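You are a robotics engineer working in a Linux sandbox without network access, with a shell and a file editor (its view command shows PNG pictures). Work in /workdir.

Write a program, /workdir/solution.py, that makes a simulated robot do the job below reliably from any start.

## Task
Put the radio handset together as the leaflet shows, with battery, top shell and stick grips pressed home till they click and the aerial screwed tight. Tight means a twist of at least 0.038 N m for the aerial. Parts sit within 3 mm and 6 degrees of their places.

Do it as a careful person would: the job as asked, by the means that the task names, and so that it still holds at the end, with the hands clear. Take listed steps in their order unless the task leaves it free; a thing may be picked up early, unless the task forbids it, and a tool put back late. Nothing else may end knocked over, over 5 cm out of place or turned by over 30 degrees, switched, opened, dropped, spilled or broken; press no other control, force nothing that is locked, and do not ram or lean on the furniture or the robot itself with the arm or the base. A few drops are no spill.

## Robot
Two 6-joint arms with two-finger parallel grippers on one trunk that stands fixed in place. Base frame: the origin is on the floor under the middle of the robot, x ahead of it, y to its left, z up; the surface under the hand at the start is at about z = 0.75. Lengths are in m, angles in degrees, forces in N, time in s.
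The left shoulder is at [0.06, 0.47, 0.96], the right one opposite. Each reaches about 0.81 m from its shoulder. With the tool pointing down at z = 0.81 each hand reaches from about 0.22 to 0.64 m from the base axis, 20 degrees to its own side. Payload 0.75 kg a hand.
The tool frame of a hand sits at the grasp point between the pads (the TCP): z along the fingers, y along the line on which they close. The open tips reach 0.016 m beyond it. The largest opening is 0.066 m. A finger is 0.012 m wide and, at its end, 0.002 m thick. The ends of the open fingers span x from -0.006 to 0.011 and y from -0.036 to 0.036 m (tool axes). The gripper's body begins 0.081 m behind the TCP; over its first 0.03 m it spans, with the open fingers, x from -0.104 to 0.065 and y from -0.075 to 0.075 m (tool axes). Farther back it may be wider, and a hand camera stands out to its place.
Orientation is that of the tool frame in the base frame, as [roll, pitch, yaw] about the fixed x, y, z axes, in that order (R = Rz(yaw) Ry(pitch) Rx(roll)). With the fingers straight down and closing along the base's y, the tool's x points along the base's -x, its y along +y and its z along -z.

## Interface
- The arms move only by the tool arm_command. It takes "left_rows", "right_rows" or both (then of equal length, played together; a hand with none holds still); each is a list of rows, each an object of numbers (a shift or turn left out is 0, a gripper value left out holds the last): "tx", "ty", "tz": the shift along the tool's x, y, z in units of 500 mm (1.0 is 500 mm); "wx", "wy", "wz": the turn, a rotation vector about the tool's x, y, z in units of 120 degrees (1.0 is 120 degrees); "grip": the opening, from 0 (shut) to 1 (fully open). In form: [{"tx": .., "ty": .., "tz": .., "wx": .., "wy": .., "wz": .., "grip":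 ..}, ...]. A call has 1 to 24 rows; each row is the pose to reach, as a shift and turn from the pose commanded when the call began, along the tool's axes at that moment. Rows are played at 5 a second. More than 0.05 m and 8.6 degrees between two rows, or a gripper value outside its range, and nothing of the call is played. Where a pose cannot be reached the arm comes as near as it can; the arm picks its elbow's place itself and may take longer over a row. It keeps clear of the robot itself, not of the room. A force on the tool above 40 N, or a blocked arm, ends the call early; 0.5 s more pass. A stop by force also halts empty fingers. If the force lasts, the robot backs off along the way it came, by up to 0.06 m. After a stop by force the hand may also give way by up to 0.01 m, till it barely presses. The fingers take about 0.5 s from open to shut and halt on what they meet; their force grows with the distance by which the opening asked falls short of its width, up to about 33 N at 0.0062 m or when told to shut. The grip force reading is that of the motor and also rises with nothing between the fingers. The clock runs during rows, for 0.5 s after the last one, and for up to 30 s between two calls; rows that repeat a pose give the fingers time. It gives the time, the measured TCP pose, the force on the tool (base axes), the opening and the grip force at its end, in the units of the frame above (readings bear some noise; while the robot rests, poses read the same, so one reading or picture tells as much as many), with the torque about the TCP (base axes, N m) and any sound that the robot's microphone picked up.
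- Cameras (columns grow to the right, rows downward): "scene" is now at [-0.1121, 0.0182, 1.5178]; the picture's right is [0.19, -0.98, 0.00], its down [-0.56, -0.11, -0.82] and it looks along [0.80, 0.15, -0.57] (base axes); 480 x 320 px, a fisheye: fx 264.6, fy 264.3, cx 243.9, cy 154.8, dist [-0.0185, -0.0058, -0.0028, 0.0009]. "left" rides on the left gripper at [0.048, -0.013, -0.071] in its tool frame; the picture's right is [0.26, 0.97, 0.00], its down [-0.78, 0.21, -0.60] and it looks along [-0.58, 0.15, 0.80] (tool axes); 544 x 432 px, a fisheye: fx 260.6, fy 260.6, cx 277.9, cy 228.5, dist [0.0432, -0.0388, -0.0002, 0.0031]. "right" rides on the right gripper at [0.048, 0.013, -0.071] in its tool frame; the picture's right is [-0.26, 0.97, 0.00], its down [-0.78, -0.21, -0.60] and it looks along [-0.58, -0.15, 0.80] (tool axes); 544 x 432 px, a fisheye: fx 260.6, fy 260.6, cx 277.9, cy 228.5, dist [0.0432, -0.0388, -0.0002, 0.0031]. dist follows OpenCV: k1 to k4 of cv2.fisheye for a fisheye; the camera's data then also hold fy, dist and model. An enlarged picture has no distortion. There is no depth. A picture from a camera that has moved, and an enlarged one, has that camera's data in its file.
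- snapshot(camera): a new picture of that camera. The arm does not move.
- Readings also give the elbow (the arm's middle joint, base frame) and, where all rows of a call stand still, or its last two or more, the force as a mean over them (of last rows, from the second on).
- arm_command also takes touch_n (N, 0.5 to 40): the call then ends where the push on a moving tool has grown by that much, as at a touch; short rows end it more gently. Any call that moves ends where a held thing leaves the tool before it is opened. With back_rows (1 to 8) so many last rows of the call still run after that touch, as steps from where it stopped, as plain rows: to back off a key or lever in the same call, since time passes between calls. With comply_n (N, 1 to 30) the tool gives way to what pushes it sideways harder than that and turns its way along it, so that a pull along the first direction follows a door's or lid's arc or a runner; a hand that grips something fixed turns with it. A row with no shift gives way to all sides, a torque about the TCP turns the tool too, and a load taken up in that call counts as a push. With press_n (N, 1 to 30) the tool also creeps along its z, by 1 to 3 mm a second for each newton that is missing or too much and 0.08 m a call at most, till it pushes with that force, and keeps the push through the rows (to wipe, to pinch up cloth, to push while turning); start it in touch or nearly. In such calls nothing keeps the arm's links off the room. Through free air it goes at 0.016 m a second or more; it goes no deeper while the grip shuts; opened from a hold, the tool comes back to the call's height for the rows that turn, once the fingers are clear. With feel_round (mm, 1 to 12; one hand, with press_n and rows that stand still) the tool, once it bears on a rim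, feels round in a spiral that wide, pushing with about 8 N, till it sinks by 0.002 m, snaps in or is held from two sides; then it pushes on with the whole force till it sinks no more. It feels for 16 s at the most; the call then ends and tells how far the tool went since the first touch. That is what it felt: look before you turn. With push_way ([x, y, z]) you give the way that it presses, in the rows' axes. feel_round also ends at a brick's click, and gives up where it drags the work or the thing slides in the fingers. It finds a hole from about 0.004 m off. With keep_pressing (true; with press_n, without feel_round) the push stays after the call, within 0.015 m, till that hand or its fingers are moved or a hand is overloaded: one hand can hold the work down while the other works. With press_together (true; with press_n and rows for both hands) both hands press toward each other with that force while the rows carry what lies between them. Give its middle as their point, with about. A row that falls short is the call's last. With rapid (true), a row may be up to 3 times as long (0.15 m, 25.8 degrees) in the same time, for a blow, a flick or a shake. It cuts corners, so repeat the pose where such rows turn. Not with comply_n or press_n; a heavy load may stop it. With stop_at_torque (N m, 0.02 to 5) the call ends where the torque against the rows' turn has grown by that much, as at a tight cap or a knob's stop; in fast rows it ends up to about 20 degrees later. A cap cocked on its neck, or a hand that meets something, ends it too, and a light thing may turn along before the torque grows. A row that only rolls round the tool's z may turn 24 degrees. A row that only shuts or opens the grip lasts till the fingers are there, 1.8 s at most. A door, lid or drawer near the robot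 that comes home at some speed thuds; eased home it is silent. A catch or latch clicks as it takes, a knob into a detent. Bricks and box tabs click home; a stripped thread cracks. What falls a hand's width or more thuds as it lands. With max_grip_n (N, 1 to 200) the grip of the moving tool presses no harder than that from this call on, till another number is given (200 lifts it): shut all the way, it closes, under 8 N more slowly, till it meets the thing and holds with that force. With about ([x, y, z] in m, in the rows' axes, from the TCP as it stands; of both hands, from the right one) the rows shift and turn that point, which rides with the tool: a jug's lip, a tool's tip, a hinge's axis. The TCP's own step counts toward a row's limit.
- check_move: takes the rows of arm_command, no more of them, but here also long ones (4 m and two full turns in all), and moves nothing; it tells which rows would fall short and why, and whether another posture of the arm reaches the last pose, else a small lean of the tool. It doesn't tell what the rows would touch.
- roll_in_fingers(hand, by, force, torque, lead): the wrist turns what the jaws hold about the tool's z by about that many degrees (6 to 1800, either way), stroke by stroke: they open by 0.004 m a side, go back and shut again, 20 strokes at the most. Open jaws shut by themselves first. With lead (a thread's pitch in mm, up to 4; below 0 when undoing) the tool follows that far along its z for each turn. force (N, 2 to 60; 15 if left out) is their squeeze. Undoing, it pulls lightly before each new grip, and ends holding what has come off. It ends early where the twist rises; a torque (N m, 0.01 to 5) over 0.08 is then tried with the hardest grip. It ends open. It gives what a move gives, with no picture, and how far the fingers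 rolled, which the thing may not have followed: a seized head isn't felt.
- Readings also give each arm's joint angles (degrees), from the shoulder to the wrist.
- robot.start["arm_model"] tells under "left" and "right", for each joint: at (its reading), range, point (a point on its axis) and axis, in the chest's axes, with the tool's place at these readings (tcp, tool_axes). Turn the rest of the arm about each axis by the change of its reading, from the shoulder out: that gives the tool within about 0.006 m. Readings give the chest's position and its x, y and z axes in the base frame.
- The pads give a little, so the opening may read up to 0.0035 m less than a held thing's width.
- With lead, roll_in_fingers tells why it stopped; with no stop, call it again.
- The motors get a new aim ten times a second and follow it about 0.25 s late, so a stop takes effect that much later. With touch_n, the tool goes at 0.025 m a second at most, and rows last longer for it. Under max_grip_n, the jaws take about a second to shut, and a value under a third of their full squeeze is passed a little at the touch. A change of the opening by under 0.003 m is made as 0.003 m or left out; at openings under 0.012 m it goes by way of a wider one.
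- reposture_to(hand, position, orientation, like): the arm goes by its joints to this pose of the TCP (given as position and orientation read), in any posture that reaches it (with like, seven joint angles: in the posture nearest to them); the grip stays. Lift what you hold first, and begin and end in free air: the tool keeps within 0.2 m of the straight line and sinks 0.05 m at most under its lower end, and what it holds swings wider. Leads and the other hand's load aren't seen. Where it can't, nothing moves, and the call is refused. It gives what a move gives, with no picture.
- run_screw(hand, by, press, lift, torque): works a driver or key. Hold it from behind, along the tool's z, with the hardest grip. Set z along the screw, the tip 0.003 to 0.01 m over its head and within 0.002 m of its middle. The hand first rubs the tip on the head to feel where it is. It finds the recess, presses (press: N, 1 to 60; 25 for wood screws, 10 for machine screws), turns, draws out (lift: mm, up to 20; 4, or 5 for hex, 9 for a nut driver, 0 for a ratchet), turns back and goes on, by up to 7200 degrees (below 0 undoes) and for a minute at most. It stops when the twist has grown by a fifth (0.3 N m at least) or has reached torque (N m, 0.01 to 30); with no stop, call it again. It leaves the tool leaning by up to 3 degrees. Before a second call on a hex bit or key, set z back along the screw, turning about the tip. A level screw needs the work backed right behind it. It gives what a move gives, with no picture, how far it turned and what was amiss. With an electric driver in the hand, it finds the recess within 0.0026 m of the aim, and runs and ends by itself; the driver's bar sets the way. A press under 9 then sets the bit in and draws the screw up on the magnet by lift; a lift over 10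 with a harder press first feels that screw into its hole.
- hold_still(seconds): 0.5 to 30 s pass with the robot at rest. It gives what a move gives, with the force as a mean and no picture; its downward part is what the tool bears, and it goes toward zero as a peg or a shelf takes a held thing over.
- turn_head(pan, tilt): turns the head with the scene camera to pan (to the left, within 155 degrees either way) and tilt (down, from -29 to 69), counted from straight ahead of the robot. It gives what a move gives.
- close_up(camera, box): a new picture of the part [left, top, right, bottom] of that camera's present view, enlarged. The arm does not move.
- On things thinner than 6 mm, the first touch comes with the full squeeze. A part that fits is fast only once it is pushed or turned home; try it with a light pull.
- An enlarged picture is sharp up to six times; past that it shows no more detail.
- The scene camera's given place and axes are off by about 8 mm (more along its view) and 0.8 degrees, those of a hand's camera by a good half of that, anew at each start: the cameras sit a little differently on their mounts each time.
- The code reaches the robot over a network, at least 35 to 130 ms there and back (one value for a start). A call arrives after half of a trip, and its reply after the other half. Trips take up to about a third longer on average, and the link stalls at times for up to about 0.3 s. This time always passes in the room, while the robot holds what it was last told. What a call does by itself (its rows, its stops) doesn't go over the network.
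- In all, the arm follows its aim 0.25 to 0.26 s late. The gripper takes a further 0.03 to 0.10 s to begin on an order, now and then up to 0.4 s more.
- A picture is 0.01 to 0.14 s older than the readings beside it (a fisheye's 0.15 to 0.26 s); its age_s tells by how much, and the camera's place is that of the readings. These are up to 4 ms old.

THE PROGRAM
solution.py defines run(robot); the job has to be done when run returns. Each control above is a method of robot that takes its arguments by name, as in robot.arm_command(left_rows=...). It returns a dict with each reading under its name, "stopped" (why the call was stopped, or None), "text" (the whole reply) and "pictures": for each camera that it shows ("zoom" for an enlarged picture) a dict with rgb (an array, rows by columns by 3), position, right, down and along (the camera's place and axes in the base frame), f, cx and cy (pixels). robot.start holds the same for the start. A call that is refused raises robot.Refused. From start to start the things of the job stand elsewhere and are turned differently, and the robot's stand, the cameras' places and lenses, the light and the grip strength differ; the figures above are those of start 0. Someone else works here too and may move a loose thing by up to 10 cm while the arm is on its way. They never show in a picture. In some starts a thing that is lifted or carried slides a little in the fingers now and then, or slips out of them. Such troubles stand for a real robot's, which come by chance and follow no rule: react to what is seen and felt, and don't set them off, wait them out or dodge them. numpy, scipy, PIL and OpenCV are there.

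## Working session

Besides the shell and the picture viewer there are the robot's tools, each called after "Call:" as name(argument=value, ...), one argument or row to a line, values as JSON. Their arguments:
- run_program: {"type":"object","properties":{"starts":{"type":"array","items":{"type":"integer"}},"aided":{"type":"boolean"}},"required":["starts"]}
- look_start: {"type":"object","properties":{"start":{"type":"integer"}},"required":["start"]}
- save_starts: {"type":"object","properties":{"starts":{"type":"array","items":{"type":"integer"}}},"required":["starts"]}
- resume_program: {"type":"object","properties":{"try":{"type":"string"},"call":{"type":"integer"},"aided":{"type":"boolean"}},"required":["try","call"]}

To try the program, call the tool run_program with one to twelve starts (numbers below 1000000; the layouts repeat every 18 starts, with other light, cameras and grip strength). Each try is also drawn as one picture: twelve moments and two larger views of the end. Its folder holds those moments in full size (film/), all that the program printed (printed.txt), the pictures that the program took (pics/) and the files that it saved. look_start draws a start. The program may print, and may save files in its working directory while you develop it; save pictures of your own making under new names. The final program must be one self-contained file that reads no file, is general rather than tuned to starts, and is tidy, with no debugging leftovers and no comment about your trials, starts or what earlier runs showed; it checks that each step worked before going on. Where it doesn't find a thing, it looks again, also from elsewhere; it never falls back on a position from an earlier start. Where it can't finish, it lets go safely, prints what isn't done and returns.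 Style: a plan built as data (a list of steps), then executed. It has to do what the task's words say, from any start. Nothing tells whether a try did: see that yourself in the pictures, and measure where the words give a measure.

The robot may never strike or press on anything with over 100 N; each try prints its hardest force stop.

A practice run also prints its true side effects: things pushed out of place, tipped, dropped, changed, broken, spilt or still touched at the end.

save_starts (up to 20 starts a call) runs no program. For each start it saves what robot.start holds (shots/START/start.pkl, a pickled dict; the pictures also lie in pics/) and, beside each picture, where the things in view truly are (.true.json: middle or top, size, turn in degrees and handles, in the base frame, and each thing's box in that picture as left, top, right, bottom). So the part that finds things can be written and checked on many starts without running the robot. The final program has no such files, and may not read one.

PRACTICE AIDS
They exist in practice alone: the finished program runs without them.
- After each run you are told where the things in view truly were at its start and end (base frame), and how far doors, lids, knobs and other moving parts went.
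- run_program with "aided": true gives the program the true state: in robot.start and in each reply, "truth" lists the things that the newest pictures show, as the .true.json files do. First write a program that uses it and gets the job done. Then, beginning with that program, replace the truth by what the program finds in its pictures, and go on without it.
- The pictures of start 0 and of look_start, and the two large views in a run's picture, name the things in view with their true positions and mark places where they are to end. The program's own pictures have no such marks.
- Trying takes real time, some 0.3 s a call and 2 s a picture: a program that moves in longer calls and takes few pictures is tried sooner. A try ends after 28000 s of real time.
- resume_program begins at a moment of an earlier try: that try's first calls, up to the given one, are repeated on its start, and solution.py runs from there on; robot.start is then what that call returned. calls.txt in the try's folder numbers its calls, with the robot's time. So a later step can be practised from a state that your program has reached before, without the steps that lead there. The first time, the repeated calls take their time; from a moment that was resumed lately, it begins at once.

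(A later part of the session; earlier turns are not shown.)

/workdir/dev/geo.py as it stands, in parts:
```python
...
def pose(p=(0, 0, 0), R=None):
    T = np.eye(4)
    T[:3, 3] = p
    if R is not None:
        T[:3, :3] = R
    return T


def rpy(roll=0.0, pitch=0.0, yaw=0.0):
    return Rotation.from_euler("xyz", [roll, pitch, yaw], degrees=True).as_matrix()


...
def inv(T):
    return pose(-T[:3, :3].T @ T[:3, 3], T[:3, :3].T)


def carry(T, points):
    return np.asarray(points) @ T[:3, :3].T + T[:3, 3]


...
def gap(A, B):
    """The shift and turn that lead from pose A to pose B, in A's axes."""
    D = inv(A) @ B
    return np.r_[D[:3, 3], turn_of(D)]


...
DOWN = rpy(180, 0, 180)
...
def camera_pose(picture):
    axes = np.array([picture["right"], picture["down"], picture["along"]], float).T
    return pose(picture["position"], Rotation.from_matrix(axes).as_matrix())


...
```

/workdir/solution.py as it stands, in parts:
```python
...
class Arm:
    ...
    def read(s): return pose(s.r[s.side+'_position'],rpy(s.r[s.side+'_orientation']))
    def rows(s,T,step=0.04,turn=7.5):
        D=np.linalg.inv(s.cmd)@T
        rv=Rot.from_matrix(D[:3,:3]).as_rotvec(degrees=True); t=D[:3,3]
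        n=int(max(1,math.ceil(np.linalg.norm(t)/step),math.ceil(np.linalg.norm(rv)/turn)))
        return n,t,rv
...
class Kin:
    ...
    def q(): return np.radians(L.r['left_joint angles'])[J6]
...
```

```bash
cd /workdir/dev; cat > arm.py <<'E'
from geo import *


# ---------------------------------------------------------------- arms

def about_y(a):
    c, s = math.cos(a), math.sin(a)
    return np.array([[c, 0, s], [0, 1, 0], [-s, 0, c]])


def about_z(a):
    c, s = math.cos(a), math.sin(a)
    return np.array([[c, -s, 0], [s, c, 0], [0, 0, 1]])


class Linkage:
    """Kinematics of one arm: base turn, shoulder, elbow and a three-joint wrist."""

    def __init__(self, model, chest):
        point, at = np.array(model["point"]), np.radians(model["at"])
        upper = point[3] - point[1]
        outward = about_z(at[0] * model["axis"][0][2])[:, 0]
        self.shoulder = point[1] + chest
        self.upper, self.fore = np.linalg.norm(upper), np.linalg.norm(point[5] - point[3])
        self.hand = np.linalg.norm(model["tcp"] - point[5])
        self.bend = math.atan2(upper @ outward, upper[2]) - at[1]

    def forward(self, q):
        base = about_z(q[0])
        fore = base @ about_y(q[1] + q[2])
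        R = fore @ about_z(q[3]) @ about_y(q[4]) @ about_z(q[5])
        elbow = self.shoulder + base @ about_y(q[1] + self.bend)[:, 2] * self.upper
        return pose(elbow + fore[:, 2] * self.fore + R[:, 2] * self.hand, R)

    def inverse(self, T):
        wrist = T[:3, 3] - self.hand * T[:3, 2] - self.shoulder
        cosine = (wrist @ wrist - self.upper ** 2 - self.fore ** 2) / (2 * self.upper * self.fore)
        elbow = math.acos(min(1.0, max(-1.0, cosine)))
        base = math.atan2(wrist[1], wrist[0])
        lift = math.atan2(math.hypot(wrist[0], wrist[1]), wrist[2]) - self.bend
        lift -= math.atan2(self.fore * math.sin(elbow), self.upper + self.fore * math.cos(elbow))
        M = (about_z(base) @ about_y(lift + elbow + self.bend)).T @ T[:3, :3]
        return np.array([base, lift, elbow + self.bend, math.atan2(M[1, 2], M[0, 2]),
                         math.acos(min(1.0, max(-1.0, M[2, 2]))), math.atan2(M[2, 1], -M[2, 0])])


def lens_pixels(lens, T, points):
    """Where points fall in the full fisheye picture of a camera at pose T."""
    local = carry(inv(T), np.atleast_2d(points))
    radius = np.maximum(np.hypot(local[:, 0], local[:, 1]), 1e-9)
    angle = np.arctan2(radius, local[:, 2])
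    bent = angle * (1 + sum(k * angle ** (2 * n + 2) for n, k in enumerate(lens["dist"])))
    return local[:, :2] * (bent / radius)[:, None] * (lens["f"], lens["fy"]) + (lens["cx"], lens["cy"])


def enlarge(robot, camera, T, points, margin):
    """An enlarged picture round the points, from a camera believed to be at pose T."""
    lens = robot.start["pictures"][camera]
    size = np.array(lens["rgb"].shape[1::-1])
    pixels = np.clip(lens_pixels(lens, T, points), 0, size)
    half = np.maximum(np.ptp(pixels, axis=0) / 2 + margin, 40)
    middle = np.clip((pixels.min(0) + pixels.max(0)) / 2, 40, size - 40)
    box = np.r_[np.maximum(middle - half, 0), np.minimum(middle + half, size)]
    return robot.close_up(camera=camera, box=[int(v) for v in box])["pictures"]["zoom"]
E
cat > build.py <<'E'
import sys,re
parts=sys.argv[1:]
out=[]
for p in parts:
    t=open('/workdir/dev/'+p).read()
    t=re.sub(r'^from (geo|arm|models|shapes|world|plan|job|dv) import \*\n+','\n\n',t,flags=re.M)
    out.append(t.rstrip('\n')+'\n')
open('/workdir/solution.py','w').write(''.join(out))
E
cat > e2.py <<'E'
import time,pickle
def run(robot):
    t0=time.time(); print('wall',t0)
    st=robot.start; rows={}
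    for side,sg in (('left',1),('right',-1)):
        T=pose(st[side+'_position'],rpy(*st[side+'_orientation'])); G=pose([0.27,0.44*sg,1.05],DOWN)
        g=gap(T,G); n=10
        rows[side+'_rows']=[dict(zip(('tx','ty','tz','wx','wy','wz'),map(float,np.r_[g[:3]/0.5,np.degrees(g[3:])/120]*i/n))) for i in range(1,n+1)]
    r=robot.arm_command(**rows); print('move',time.time()-t0,r['time'],r['stopped'])
    r=robot.turn_head(pan=0,tilt=52); print('head',time.time()-t0,r['time'])
    cam=robot.snapshot(camera='scene')['pictures']['scene']; print('snap',time.time()-t0)
    T=camera_pose(cam)
    z=[enlarge(robot,'scene',T,[[0.2,0.5,0.75],[0.2,-0.5,0.75],[0.7,0,0.75]],0)]; print('zoom',time.time()-t0)
    for y in (0.2,-0.17):
        z.append(enlarge(robot,'scene',T,[[0.2,y+0.2,0.75],[0.2,y-0.2,0.75],[0.65,y,0.75]],0))
    print('zoom',time.time()-t0)
E
python3 build.py geo.py arm.py e2.py
```

```text
(no output)
```

Call:
run_program(
  starts=[101,102,103,104,105,106],
)

```text
start 101: the program ran to its end; ended at 4 s after 6 calls; force stops 0; side effects: none; picture: runs/011_start101/film.png
truly, at the start (base frame, m): circuit board middle [0.5, 0.27, 0.786], turned -90.0 degrees; lamp button middle [0.55, -0.094, 0.773], turned -139.0 degrees; block battery middle [0.576, 0.306, 0.773], turned -166.0 degrees; top shell middle [0.423, -0.218, 0.757], turned 8.0 degrees; stick grip middle [0.339, 0.279, 0.773], turned -91.0 degrees; aerial middle [0.425, -0.122, 0.822], turned -90.0 degrees; lower shell middle [0.465, 0.1, 0.781], turned -90.0 degrees; handset job board middle [0.455, 0.1, 0.761], turned -90.0 degrees
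truly, at the end (base frame, m): circuit board middle [0.5, 0.27, 0.786], turned -90.0 degrees; lamp button middle [0.55, -0.094, 0.773], turned -139.0 degrees; block battery middle [0.576, 0.306, 0.773], turned -166.0 degrees; top shell middle [0.423, -0.218, 0.757], turned 8.0 degrees; stick grip middle [0.339, 0.279, 0.773], turned -91.0 degrees; stick grip middle [0.533, 0.037, 0.773], turned -71.0 degrees; aerial middle [0.425, -0.122, 0.822], turned -90.0 degrees
wall 1798061255.2591755
move 3.2436084747314453 2.5 None
head 4.260107755661011 3.7
snap 5.9632954597473145
zoom 8.179670095443726
zoom 12.260361671447754

start 102: the program ran to its end; ended at 4 s after 6 calls; force stops 0; side effects: none; picture: runs/011_start102/film.png
truly, at the start (base frame, m): circuit board middle [0.45, 0.12, 0.786], turned -90.0 degrees; lamp button middle [0.309, -0.021, 0.773], turned 132.0 degrees; block battery middle [0.354, 0.141, 0.773], turned 14.0 degrees; top shell middle [0.47, -0.29, 0.771], turned -96.0 degrees; stick grip middle [0.305, 0.152, 0.773], turned 79.0 degrees; stick grip middle [0.394, -0.318, 0.759], turned 100.0 degrees; aerial middle [0.375, -0.272, 0.822], turned -90.0 degrees; lower shell middle [0.415, -0.05, 0.781], turned -90.0 degrees; handset job board middle [0.405, -0.05, 0.761], turned -90.0 degrees; artificial plant middle [0.633, -0.116, 0.781], turned -129.0 degrees; plush flower middle [0.642, -0.249, 0.768]; radio handset leaflet middle [0.675, 0.318, 0.883], turned -90.0 degrees
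truly, at the end (base frame, m): circuit board middle [0.45, 0.12, 0.786], turned -90.0 degrees; lamp button middle [0.309, -0.021, 0.773], turned 132.0 degrees; block battery middle [0.354, 0.141, 0.773], turned 14.0 degrees; top shell middle [0.47, -0.29, 0.771], turned -96.0 degrees; stick grip middle [0.305, 0.152, 0.773], turned 79.0 degrees; stick grip middle [0.394, -0.318, 0.759], turned 100.0 degrees; aerial middle [0.375, -0.272, 0.822], turned -90.0 degrees
wall 1798061253.4682782
move 3.2208847999572754 2.5 None
head 4.206888437271118 3.9
snap 6.215960502624512
zoom 8.455859899520874
zoom 12.255682945251465

start 103: the program ran to its end; ended at 4 s after 6 calls; force stops 0; side effects: none; picture: runs/011_start103/film.png
truly, at the start (base frame, m): circuit board middle [0.4, 0.12, 0.786], turned -90.0 degrees; lamp button middle [0.298, -0.284, 0.773], turned 80.0 degrees; block battery middle [0.445, -0.113, 0.773], turned 40.0 degrees; top shell middle [0.402, -0.312, 0.771], turned 71.0 degrees; stick grip middle [0.499, -0.245, 0.759], turned -9.0 degrees; stick grip middle [0.255, -0.157, 0.773], turned -168.0 degrees; aerial middle [0.325, -0.272, 0.822], turned -90.0 degrees; lower shell middle [0.365, -0.05, 0.781], turned -90.0 degrees; handset job board middle [0.355, -0.05, 0.761], turned -90.0 degrees; plush flower middle [0.592, -0.249, 0.768]; artificial plant middle [0.583, -0.116, 0.781], turned -129.0 degrees; striped plush pig middle [0.684, -0.251, 0.776]; drive stick middle [0.712, -0.304, 0.787], turned to -0.0 degrees (shut 0.0, open 25.0); remote control middle [0.74, -0.271, 0.761], turned -136.0 degrees; radio handset leaflet middle [0.631, 0.351, 0.883], turned -89.0 degrees; radio car middle [0.739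, -0.447, 0.777], turned 72.0 degrees
truly, at the end (base frame, m): circuit board middle [0.4, 0.12, 0.786], turned -90.0 degrees; lamp button middle [0.298, -0.284, 0.773], turned 80.0 degrees; block battery middle [0.445, -0.113, 0.773], turned 40.0 degrees; top shell middle [0.402, -0.312, 0.771], turned 71.0 degrees; stick grip middle [0.499, -0.245, 0.759], turned -9.0 degrees; stick grip middle [0.255, -0.157, 0.773], turned -168.0 degrees; aerial middle [0.325, -0.272, 0.822], turned -90.0 degrees; radio handset leaflet middle [0.631, 0.351, 0.883], turned -89.0 degrees
truly, parts that move: drive stick turns from 0 (shut) to 25 (open) degrees: -0 at the start, -0 to -0 on the way, -0 at the end
wall 1798061254.4623494
move 3.2200639247894287 2.6 None
head 4.474747180938721 3.8
snap 6.140824556350708
zoom 8.382381200790405
zoom 11.564145803451538

start 104: the program ran to its end; ended at 5 s after 6 calls; force stops 0; side effects: none; picture: runs/011_start104/film.png
truly, at the start (base frame, m): circuit board middle [0.4, 0.27, 0.786], turned -90.0 degrees; lamp button middle [0.25, -0.021, 0.773], turned 110.0 degrees; block battery middle [0.507, 0.177, 0.759], turned -128.0 degrees; top shell middle [0.43, -0.072, 0.771], turned -90.0 degrees; stick grip middle [0.424, -0.177, 0.759], turned 78.0 degrees; stick grip middle [0.35, -0.044, 0.773], turned 99.0 degrees; aerial middle [0.325, -0.122, 0.822], turned -90.0 degrees; lower shell middle [0.365, 0.1, 0.781], turned -90.0 degrees; handset job board middle [0.355, 0.1, 0.761], turned -90.0 degrees; plush flower middle [0.592, -0.099, 0.768]; artificial plant middle [0.583, 0.034, 0.781], turned -129.0 degrees; radio handset leaflet middle [0.605, 0.493, 0.883], turned -89.0 degrees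; striped plush pig middle [0.684, -0.101, 0.776]
truly, at the end (base frame, m): circuit board middle [0.4, 0.27, 0.786], turned -90.0 degrees; lamp button middle [0.25, -0.021, 0.773], turned 110.0 degrees; block battery middle [0.507, 0.177, 0.759], turned -128.0 degrees; top shell middle [0.43, -0.072, 0.771], turned -90.0 degrees; stick grip middle [0.424, -0.177, 0.759], turned 78.0 degrees; stick grip middle [0.35, -0.044, 0.773], turned 99.0 degrees; aerial middle [0.325, -0.122, 0.822], turned -90.0 degrees; radio handset leaflet middle [0.605, 0.493, 0.883], turned -89.0 degrees
wall 1798061253.4205327
move 3.384298086166382 2.6 None
head 4.654622793197632 3.9
snap 6.3504486083984375
zoom 8.364487171173096
zoom 12.267926454544067

start 105: the program ran to its end; ended at 4 s after 6 calls; force stops 0; side effects: none; picture: runs/011_start105/film.png
truly, at the start (base frame, m): circuit board middle [0.5, 0.12, 0.786], turned -90.0 degrees; lamp button middle [0.415, 0.045, 0.773], turned 18.0 degrees; block battery middle [0.421, 0.105, 0.773], turned -117.0 degrees; top shell middle [0.548, -0.329, 0.764], turned 42.0 degrees; stick grip middle [0.404, -0.124, 0.773], turned -158.0 degrees; stick grip middle [0.336, 0.082, 0.773], turned 62.0 degrees; aerial middle [0.425, -0.272, 0.822], turned -90.0 degrees; lower shell middle [0.465, -0.05, 0.781], turned -90.0 degrees; handset job board middle [0.455, -0.05, 0.761], turned -90.0 degrees; artificial plant middle [0.683, -0.116, 0.781], turned -129.0 degrees; plush flower middle [0.692, -0.249, 0.768]
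truly, at the end (base frame, m): circuit board middle [0.5, 0.12, 0.786], turned -90.0 degrees; lamp button middle [0.415, 0.045, 0.773], turned 18.0 degrees; block battery middle [0.421, 0.105, 0.773], turned -117.0 degrees; top shell middle [0.548, -0.329, 0.764], turned 42.0 degrees; stick grip middle [0.404, -0.124, 0.773], turned -158.0 degrees; stick grip middle [0.336, 0.082, 0.773], turned 62.0 degrees; aerial middle [0.425, -0.272, 0.822], turned -90.0 degrees
wall 1798061293.5305037
move 3.321756601333618 2.6 None
head 4.817147731781006 4.1
snap 6.4407875537872314
zoom 8.439301252365112
zoom 11.328658103942871

start 106: the program ran to its end; ended at 5 s after 6 calls; force stops 0; side effects: none; picture: runs/011_start106/film.png
truly, at the start (base frame, m): circuit board middle [0.4, 0.22, 0.786], turned -90.0 degrees; lamp button middle [0.375, -0.056, 0.773], turned -157.0 degrees; block battery middle [0.466, 0.26, 0.773], turned 24.0 degrees; top shell middle [0.43, -0.122, 0.771], turned -90.0 degrees; stick grip middle [0.39, -0.251, 0.759], turned -169.0 degrees; stick grip middle [0.495, -0.196, 0.759], turned 25.0 degrees; aerial middle [0.325, -0.172, 0.822], turned -90.0 degrees; lower shell middle [0.365, 0.05, 0.781], turned -90.0 degrees; handset job board middle [0.355, 0.05, 0.761], turned -90.0 degrees; plush flower middle [0.592, -0.149, 0.768]; artificial plant middle [0.583, -0.016, 0.781], turned -129.0 degrees; radio handset leaflet middle [0.613, 0.453, 0.883], turned -88.0 degrees; striped plush pig middle [0.684, -0.151, 0.776]
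truly, at the end (base frame, m): circuit board middle [0.4, 0.22, 0.786], turned -90.0 degrees; lamp button middle [0.375, -0.056, 0.773], turned -157.0 degrees; block battery middle [0.466, 0.26, 0.773], turned 24.0 degrees; top shell middle [0.43, -0.122, 0.771], turned -90.0 degrees; stick grip middle [0.39, -0.251, 0.759], turned -169.0 degrees; stick grip middle [0.495, -0.196, 0.759], turned 25.0 degrees; aerial middle [0.325, -0.172, 0.822], turned -90.0 degrees; radio handset leaflet middle [0.613, 0.453, 0.883], turned -88.0 degrees
wall 1798061295.4928381
move 2.6457014083862305 2.7 None
head 4.006473064422607 4.0
snap 5.828209400177002
zoom 7.380541086196899
zoom 10.341152667999268
```

```bash
cd /workdir; ls runs; cat runs/*start10[1-6]/printed.txt
```

```text
002_start1
003_start0
004_start0
005_start0
006_start0
008_start0
009_start1
010_start1
011_start101
011_start102
011_start103
011_start104
011_start105
011_start106
wall 1798061255.2591755
move 3.2436084747314453 2.5 None
head 4.260107755661011 3.7
snap 5.9632954597473145
zoom 8.179670095443726
zoom 12.260361671447754
wall 1798061253.4682782
move 3.2208847999572754 2.5 None
head 4.206888437271118 3.9
snap 6.215960502624512
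zoom 8.455859899520874
zoom 12.255682945251465
wall 1798061254.4623494
move 3.2200639247894287 2.6 None
head 4.474747180938721 3.8
snap 6.140824556350708
zoom 8.382381200790405
zoom 11.564145803451538
wall 1798061253.4205327
move 3.384298086166382 2.6 None
head 4.654622793197632 3.9
snap 6.3504486083984375
zoom 8.364487171173096
zoom 12.267926454544067
wall 1798061293.5305037
move 3.321756601333618 2.6 None
head 4.817147731781006 4.1
snap 6.4407875537872314
zoom 8.439301252365112
zoom 11.328658103942871
wall 1798061295.4928381
move 2.6457014083862305 2.7 None
head 4.006473064422607 4.0
snap 5.828209400177002
zoom 7.380541086196899
zoom 10.341152667999268
```

```bash
cd /workdir; ls; ls dev runs; cat dev/geo.py
```

```text
dev
m.png
m2.png
pics
runs
shots
solution.py
start0
tab.py
dev:
SH.pkl
ab.pkl
arm.py
build.py
dv.py
e1.py
e2.py
geo.py
kin0.py
lib0.py
models.py
mont.py
poses009.pkl
t1.py
t2.py
t3.py
t4.py
t5.py
t6.py
t7.py

runs:
002_start1
003_start0
004_start0
005_start0
006_start0
008_start0
009_start1
010_start1
011_start101
011_start102
011_start103
011_start104
011_start105
011_start106
import math
import cv2
import numpy as np
from scipy.spatial import ConvexHull
from scipy.spatial.transform import Rotation

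MM = 0.001


# ---------------------------------------------------------------- poses

def pose(p=(0, 0, 0), R=None):
    T = np.eye(4)
    T[:3, 3] = p
    if R is not None:
        T[:3, :3] = R
    return T


def rpy(roll=0.0, pitch=0.0, yaw=0.0):
    return Rotation.from_euler("xyz", [roll, pitch, yaw], degrees=True).as_matrix()


def turn(vector):
    return Rotation.from_rotvec(vector).as_matrix()


def turn_of(R):
    return Rotation.from_matrix(R[:3, :3]).as_rotvec()


def inv(T):
    return pose(-T[:3, :3].T @ T[:3, 3], T[:3, :3].T)


def carry(T, points):
    return np.asarray(points) @ T[:3, :3].T + T[:3, 3]


def step(twist):
    return pose(twist[:3], turn(twist[3:]))


def gap(A, B):
    """The shift and turn that lead from pose A to pose B, in A's axes."""
    D = inv(A) @ B
    return np.r_[D[:3, 3], turn_of(D)]


def unit(v):
    v = np.asarray(v, float)
    return v / np.maximum(np.linalg.norm(v, axis=-1, keepdims=True), 1e-12)


def shifted(T, offset):
    return pose(T[:3, 3] + offset, T[:3, :3])


DOWN = rpy(180, 0, 180)


# ---------------------------------------------------------------- shapes

def outline(width, length, radius=0.0, centre=(0, 0), pieces=4):
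    """Corners of a rectangle with rounded corners, counter-clockwise."""
    points = []
    for k, (sx, sy) in enumerate(((1, 1), (-1, 1), (-1, -1), (1, -1))):
        for a in np.radians(90 * k + np.linspace(0, 90, pieces + 1 if radius else 1)):
            points.append((sx * (width / 2 - radius) + radius * math.cos(a), sy * (length / 2 - radius) + radius * math.sin(a)))
    return np.array(points) + centre


def circle(radius, centre=(0, 0), pieces=24):
    a = np.linspace(0, 2 * np.pi, pieces, endpoint=False)
    return np.c_[np.cos(a), np.sin(a)] * radius + centre


def level(points, z):
    return np.c_[points, np.full(len(points), z)]


class Shape:
    """The edges that a camera can find on a thing, and the convex solids that hide edges. Built in mm."""

    def __init__(self, spacing=1.5):
        self.spacing = spacing
        self.points, self.tangents = np.zeros((0, 3)), np.zeros((0, 3))
        self.cones, self.solids, self.corners = [], [], []

    def line(self, a, b):
        a, b = np.array(a, float), np.array(b, float)
        n = max(1, int(np.linalg.norm(b - a) / self.spacing + 0.47))
        along = (np.arange(n)[:, None] + 0.5) / n
        self.points = np.r_[self.points, (a + along * (b - a)) * MM]
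        self.tangents = np.r_[self.tangents, np.tile(unit(b - a), (n, 1))]

    def path(self, corners):
        for a, b in zip(corners[:-1], corners[1:]):
            self.line(a, b)

    def loop(self, corners, z):
        self.path(level(np.r_[corners, corners[:1]], z))

    def ring(self, radius, z, centre=(0, 0)):
        rim = circle(1.0, pieces=max(10, int(2 * np.pi * radius / self.spacing + 0.47)))
        self.points = np.r_[self.points, level(rim * radius + centre, z) * MM]
        self.tangents = np.r_[self.tangents, level(rim[:, ::-1] * (-1, 1), 0)]

    def solid(self, corners):
        corners = np.array(corners, float) * MM
        self.corners.append(corners)
        self.solids.append(np.unique(ConvexHull(corners).equations.round(6), axis=0))

    def prism(self, corners, bottom, top, foot=True):
        self.solid(np.r_[level(corners, bottom), level(corners, top)])
        self.loop(corners, top)
        if foot:
            self.loop(corners, bottom)
        if len(corners) == 4:
            for x, y in corners:
                self.line((x, y, bottom), (x, y, top))

    def turned(self, profile, centre=(0, 0)):
        """A round body from its (radius, height) corners."""
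        for r, z in profile:
            self.ring(r, z, centre)
        for (r0, z0), (r1, z1) in zip(profile[:-1], profile[1:]):
            if z1 - z0 > 0.2:
                self.solid(np.r_[level(circle(r0, centre, 12), z0), level(circle(r1, centre, 12), z1)])
                self.cones.append((np.array(centre) * MM, r0 * MM, z0 * MM, r1 * MM, z1 * MM))

    def edges(self, eye):
        """Edge points and tangents, with the outlines of the round bodies as seen from eye."""
        points, tangents = [self.points], [self.tangents]
        for centre, r0, z0, r1, z1 in self.cones:
            out = eye[:2] - centre
            cosine = (r0 + (r1 - r0) * (eye[2] - z0) / (z1 - z0)) / max(np.linalg.norm(out), 1e-9)
            n = int((z1 - z0) / MM / self.spacing + 0.47)
            if abs(cosine) < 0.98 and n:
                for a in math.atan2(out[1], out[0]) + np.array([1, -1]) * math.acos(cosine):
                    side = np.array([math.cos(a), math.sin(a)])
                    low, high = np.r_[centre + r0 * side, z0], np.r_[centre + r1 * side, z1]
                    points.append(low + (np.arange(n)[:, None] + 0.5) / n * (high - low))
                    tangents.append(np.tile(unit(high - low), (n, 1)))
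        return np.concatenate(points), np.concatenate(tangents)

    def hides(self, eye, points, margin=-0.1 * MM):
        """Which points lie behind one of the solids, grown by margin."""
        hidden = np.zeros(len(points), bool)
        for planes in self.solids:
            start = planes[:, :3] @ eye + planes[:, 3] - margin
            slope = (points - eye) @ planes[:, :3].T
            at = -start / np.where(np.abs(slope) < 1e-12, 1e-12, slope)
            enter = np.where(slope < 0, at, 0).max(1)
            leave = np.where(slope >= 0, at, 1).min(1)
            hidden |= (enter < leave) & (enter < 1)
        return hidden


# ---------------------------------------------------------------- pictures

class Shot:
    """An enlarged picture with the pose of its camera (x right, y down, z along the view)."""

    def __init__(self, picture, T=None):
        self.rgb = picture["rgb"]
        self.smooth = cv2.GaussianBlur(self.rgb.astype(np.float32), (0, 0), 0.9)
        self.f, self.centre = picture["f"], np.array([picture["cx"], picture["cy"]])
        self.T = camera_pose(picture) if T is None else T
        self.size = np.array(self.rgb.shape[1::-1])

    def project(self, points):
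        local = carry(inv(self.T), points)
        return self.f * local[..., :2] / np.maximum(local[..., 2:], 1e-4) + self.centre

    def ray(self, pixel):
        pixel = np.asarray(pixel, float)
        local = np.concatenate([(pixel - self.centre) / self.f, np.ones_like(pixel[..., :1])], -1)
        return unit(local @ self.T[:3, :3].T)

    def on_level(self, pixel, z):
        ray = self.ray(pixel)
        return self.T[:3, 3] + ray * ((z - self.T[2, 3]) / ray[..., 2:])

    def inside(self, pixels, border=3):
        return ((pixels > border) & (pixels < self.size - 1 - border)).all(-1)

    def sample(self, pixels):
        grid = pixels.astype(np.float32)
        return cv2.remap(self.smooth, grid[..., 0], grid[..., 1], cv2.INTER_LINEAR, borderMode=cv2.BORDER_REPLICATE)

    def edges_across(self, pixels, normals, reach, keep=4):
        """Offsets along the normals (px) and strengths of the clearest edges near each pixel."""
        offsets = np.arange(-reach - 2, reach + 3)
        across = pixels[:, None] + offsets[None, :, None] * normals[:, None]
        along = normals[:, None, ::-1] * (-1, 1)
        profile = sum(self.sample(across + k * along) for k in (-3, -1.5, 0, 1.5, 3)) / 5
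        change = (profile[:, 2:] - profile[:, :-2]) / 2
        slope = np.sqrt((change ** 2).mean(-1) + 3 * change.var(-1))
        before, peak, after = slope[:, :-2], slope[:, 1:-1], slope[:, 2:]
        strength = np.where((peak > before) & (peak >= after), peak / (0.7 + 0.012 * profile[:, 2:-2].mean(-1)), 0)
        place = offsets[2:-2] + 0.5 * (before - after) / np.minimum(before - 2 * peak + after, -1e-6)
        best = np.argsort(-strength, 1)[:, :keep]
        return np.take_along_axis(place, best, 1), np.take_along_axis(strength, best, 1)


def camera_pose(picture):
    axes = np.array([picture["right"], picture["down"], picture["along"]], float).T
    return pose(picture["position"], Rotation.from_matrix(axes).as_matrix())


def seen_edges(shape, T, shot, screens=()):
    """The shape's edge points in view: their indices, points, pixels and normals in the picture."""
    eye = carry(inv(T), shot.T[:3, 3])
    points, tangents = shape.edges(eye)
    world = carry(T, points)
    pixels = shot.project(world)
    along = shot.project(carry(T, points + 1e-4 * tangents)) - pixels
    depth = (world - shot.T[:3, 3]) @ shot.T[:3, 2]
    index = np.flatnonzero(shot.inside(pixels) & (depth > 0.02) & (np.linalg.norm(along, axis=1) * depth > 3e-5 * shot.f))
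    index = index[~shape.hides(eye, points[index])]
    for other, place, margin in screens:
        index = index[~other.hides(carry(inv(place), shot.T[:3, 3]), carry(inv(place), world[index]), margin)]
    return index, points[index], pixels[index], unit(along[index])[:, ::-1] * (-1, 1)


def slopes(points, normals, T, shot):
    """How far each point moves along its normal (px) for a small shift and turn of the shape."""
    local = inv(shot.T) @ T
    at = carry(local, points)
    push = np.c_[normals, -(normals * at[:, :2]).sum(1) / at[:, 2]] * (shot.f / at[:, 2:]) @ local[:3, :3]
    return np.c_[push, np.cross(points, push)]


def nearest_edges(miss, strength, scale):
    """For each point, the offset of its likeliest edge and how much to trust it."""
    trust = np.clip(strength - 1, 0, 3) / 3 * np.exp(-0.5 * (miss / scale) ** 2)
    pick = trust.argmax(1)[:, None]
    return np.take_along_axis(miss, pick, 1)[:, 0], np.take_along_axis(trust, pick, 1)[:, 0]


def refine(shape, T, shots, screens=(), guess=None, stiffness=None, scales=(5, 2.5, 1.2, 0.8)):
    """Lay the shape's edges on the pictures' edges. Returns the pose, the share of edges found and the information."""
    guess = T if guess is None else guess
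    stiffness = np.diag([1e3] * 3 + [10.0] * 3) if stiffness is None else stiffness
    share, information = 0.0, np.zeros((6, 6))
    for scale in scales:
        found = []
        for shot in shots:
            _, points, pixels, normals = seen_edges(shape, T, shot, screens)
            if len(points):
                found.append((shot, points, pixels, normals) + shot.edges_across(pixels, normals, int(2.5 * scale + 2)))
        if sum(len(f[1]) for f in found) < 12:
            return T, 0.0, np.zeros((6, 6))
        for _ in range(5):
            information, pull, trusts = np.zeros((6, 6)), np.zeros(6), []
            for shot, points, pixels, normals, place, strength in found:
                moved = ((shot.project(carry(T, points)) - pixels) * normals).sum(1)
                miss, trust = nearest_edges(place - moved[:, None], strength, scale)
                J = slopes(points, normals, T, shot)
                weighted = J.T * trust / (2 * scale) ** 2
                information += weighted @ J
                pull += weighted @ miss
                trusts.append(trust)
            T = T @ step(np.linalg.solve(information + stiffness, pull + stiffness @ gap(T, guess)))
        share = np.concatenate(trusts).mean()
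    return T, share, information


def edge_maps(shot, shrink):
    """Edge strength of the shrunken picture for eight directions."""
    small = cv2.resize(shot.smooth, None, fx=1 / shrink, fy=1 / shrink, interpolation=cv2.INTER_AREA)
    gx, gy = (cv2.Sobel(small, cv2.CV_32F, dx, 1 - dx) / 8 for dx in (1, 0))
    floor = 1.0 + 0.03 * cv2.blur(small.mean(-1), (3, 3))
    maps = []
    for a in np.arange(8) * np.pi / 8:
        across, along = (np.sqrt((g ** 2).mean(-1) + 3 * g.var(-1)) for g in (gx * math.cos(a) + gy * math.sin(a), gy * math.cos(a) - gx * math.sin(a)))
        strength = np.clip((across - 1.5 * along) / floor - 0.3, 0, 1).astype(np.float32)
        maps.append(cv2.GaussianBlur(strength, (0, 0), 0.8) - 0.6 * cv2.GaussianBlur(strength, (0, 0), 4))
    return maps


def candidates(shape, T, shot, screens, reach, rolls=(0,), ranges=(1,), keep=3):
    """Poses within reach (m) across the line of sight at which the shape's edges fall on edges of the picture."""
    eye = shot.T[:3, 3]
    _, points, pixels, _ = seen_edges(shape, T, shot, screens)
    if len(points) < 12:
        return []
    middle = carry(T, points.mean(0))
    sight, distance = unit(middle - eye), np.linalg.norm(middle - eye)
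    shrink = int(np.clip(np.ptp(pixels, axis=0).max() / 110, 1, 4))
    r = int(min(reach * shot.f / distance, 200) / shrink) + 1
    maps = [np.pad(m, r + 1) for m in edge_maps(shot, shrink)]
    peaks = []
    for roll in rolls:
        for factor in ranges:
            trial = pose(eye + (middle - eye) * factor, turn(sight * math.radians(roll))) @ pose(-middle) @ T
            _, points, pixels, normals = seen_edges(shape, trial, shot, screens)
            every = max(1, len(points) // 250)
            cells = np.round((pixels[::every] + 0.5) / shrink - 0.5).astype(int)
            bins = np.round(np.arctan2(normals[::every, 1], normals[::every, 0]) * 8 / np.pi).astype(int) % 8
            score = np.zeros((2 * r + 1, 2 * r + 1), np.float32)
            for (u, v), b in zip(cells, bins):
                score += maps[b][v + 1:v + 2 * r + 2, u + 1:u + 2 * r + 2]
            score /= max(len(cells), 12)
            tops = np.argwhere((score == cv2.dilate(score, np.ones((5, 5)))) & (score > max(0.7 * score.max(), 0)))
            peaks += [(score[v, u], trial, (np.array([u, v]) - r) * shrink) for v, u in tops]
    poses = []
    for _, trial, shift in sorted(peaks, key=lambda p: -p[0]):
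        at = carry(trial, carry(inv(T), middle))
        moved = shifted(trial, eye + shot.ray(shot.project(at) + shift) * np.linalg.norm(at - eye) - at)
        if all(np.linalg.norm(gap(moved, other) * (1, 1, 1, 0.03, 0.03, 0.03)) > 0.0015 for other in poses):
            poses.append(moved)
        if len(poses) == keep:
            break
    return poses


def locate(shape, T, shots, screens=(), reach=0.01, rolls=(0,), ranges=(1,), stiffness=None, keep=3):
    """The best fit of the shape within reach of pose T: pose, share of edges found, information."""
    starts = [T] + candidates(shape, T, shots[0], screens, reach, rolls, ranges, keep)
    fits = [refine(shape, start, shots, screens, T, stiffness, (4, 2, 1.2)) for start in starts]
    return refine(shape, max(fits, key=lambda f: f[1])[0], shots, screens, T, stiffness, (1.5, 0.8, 0.8))
```

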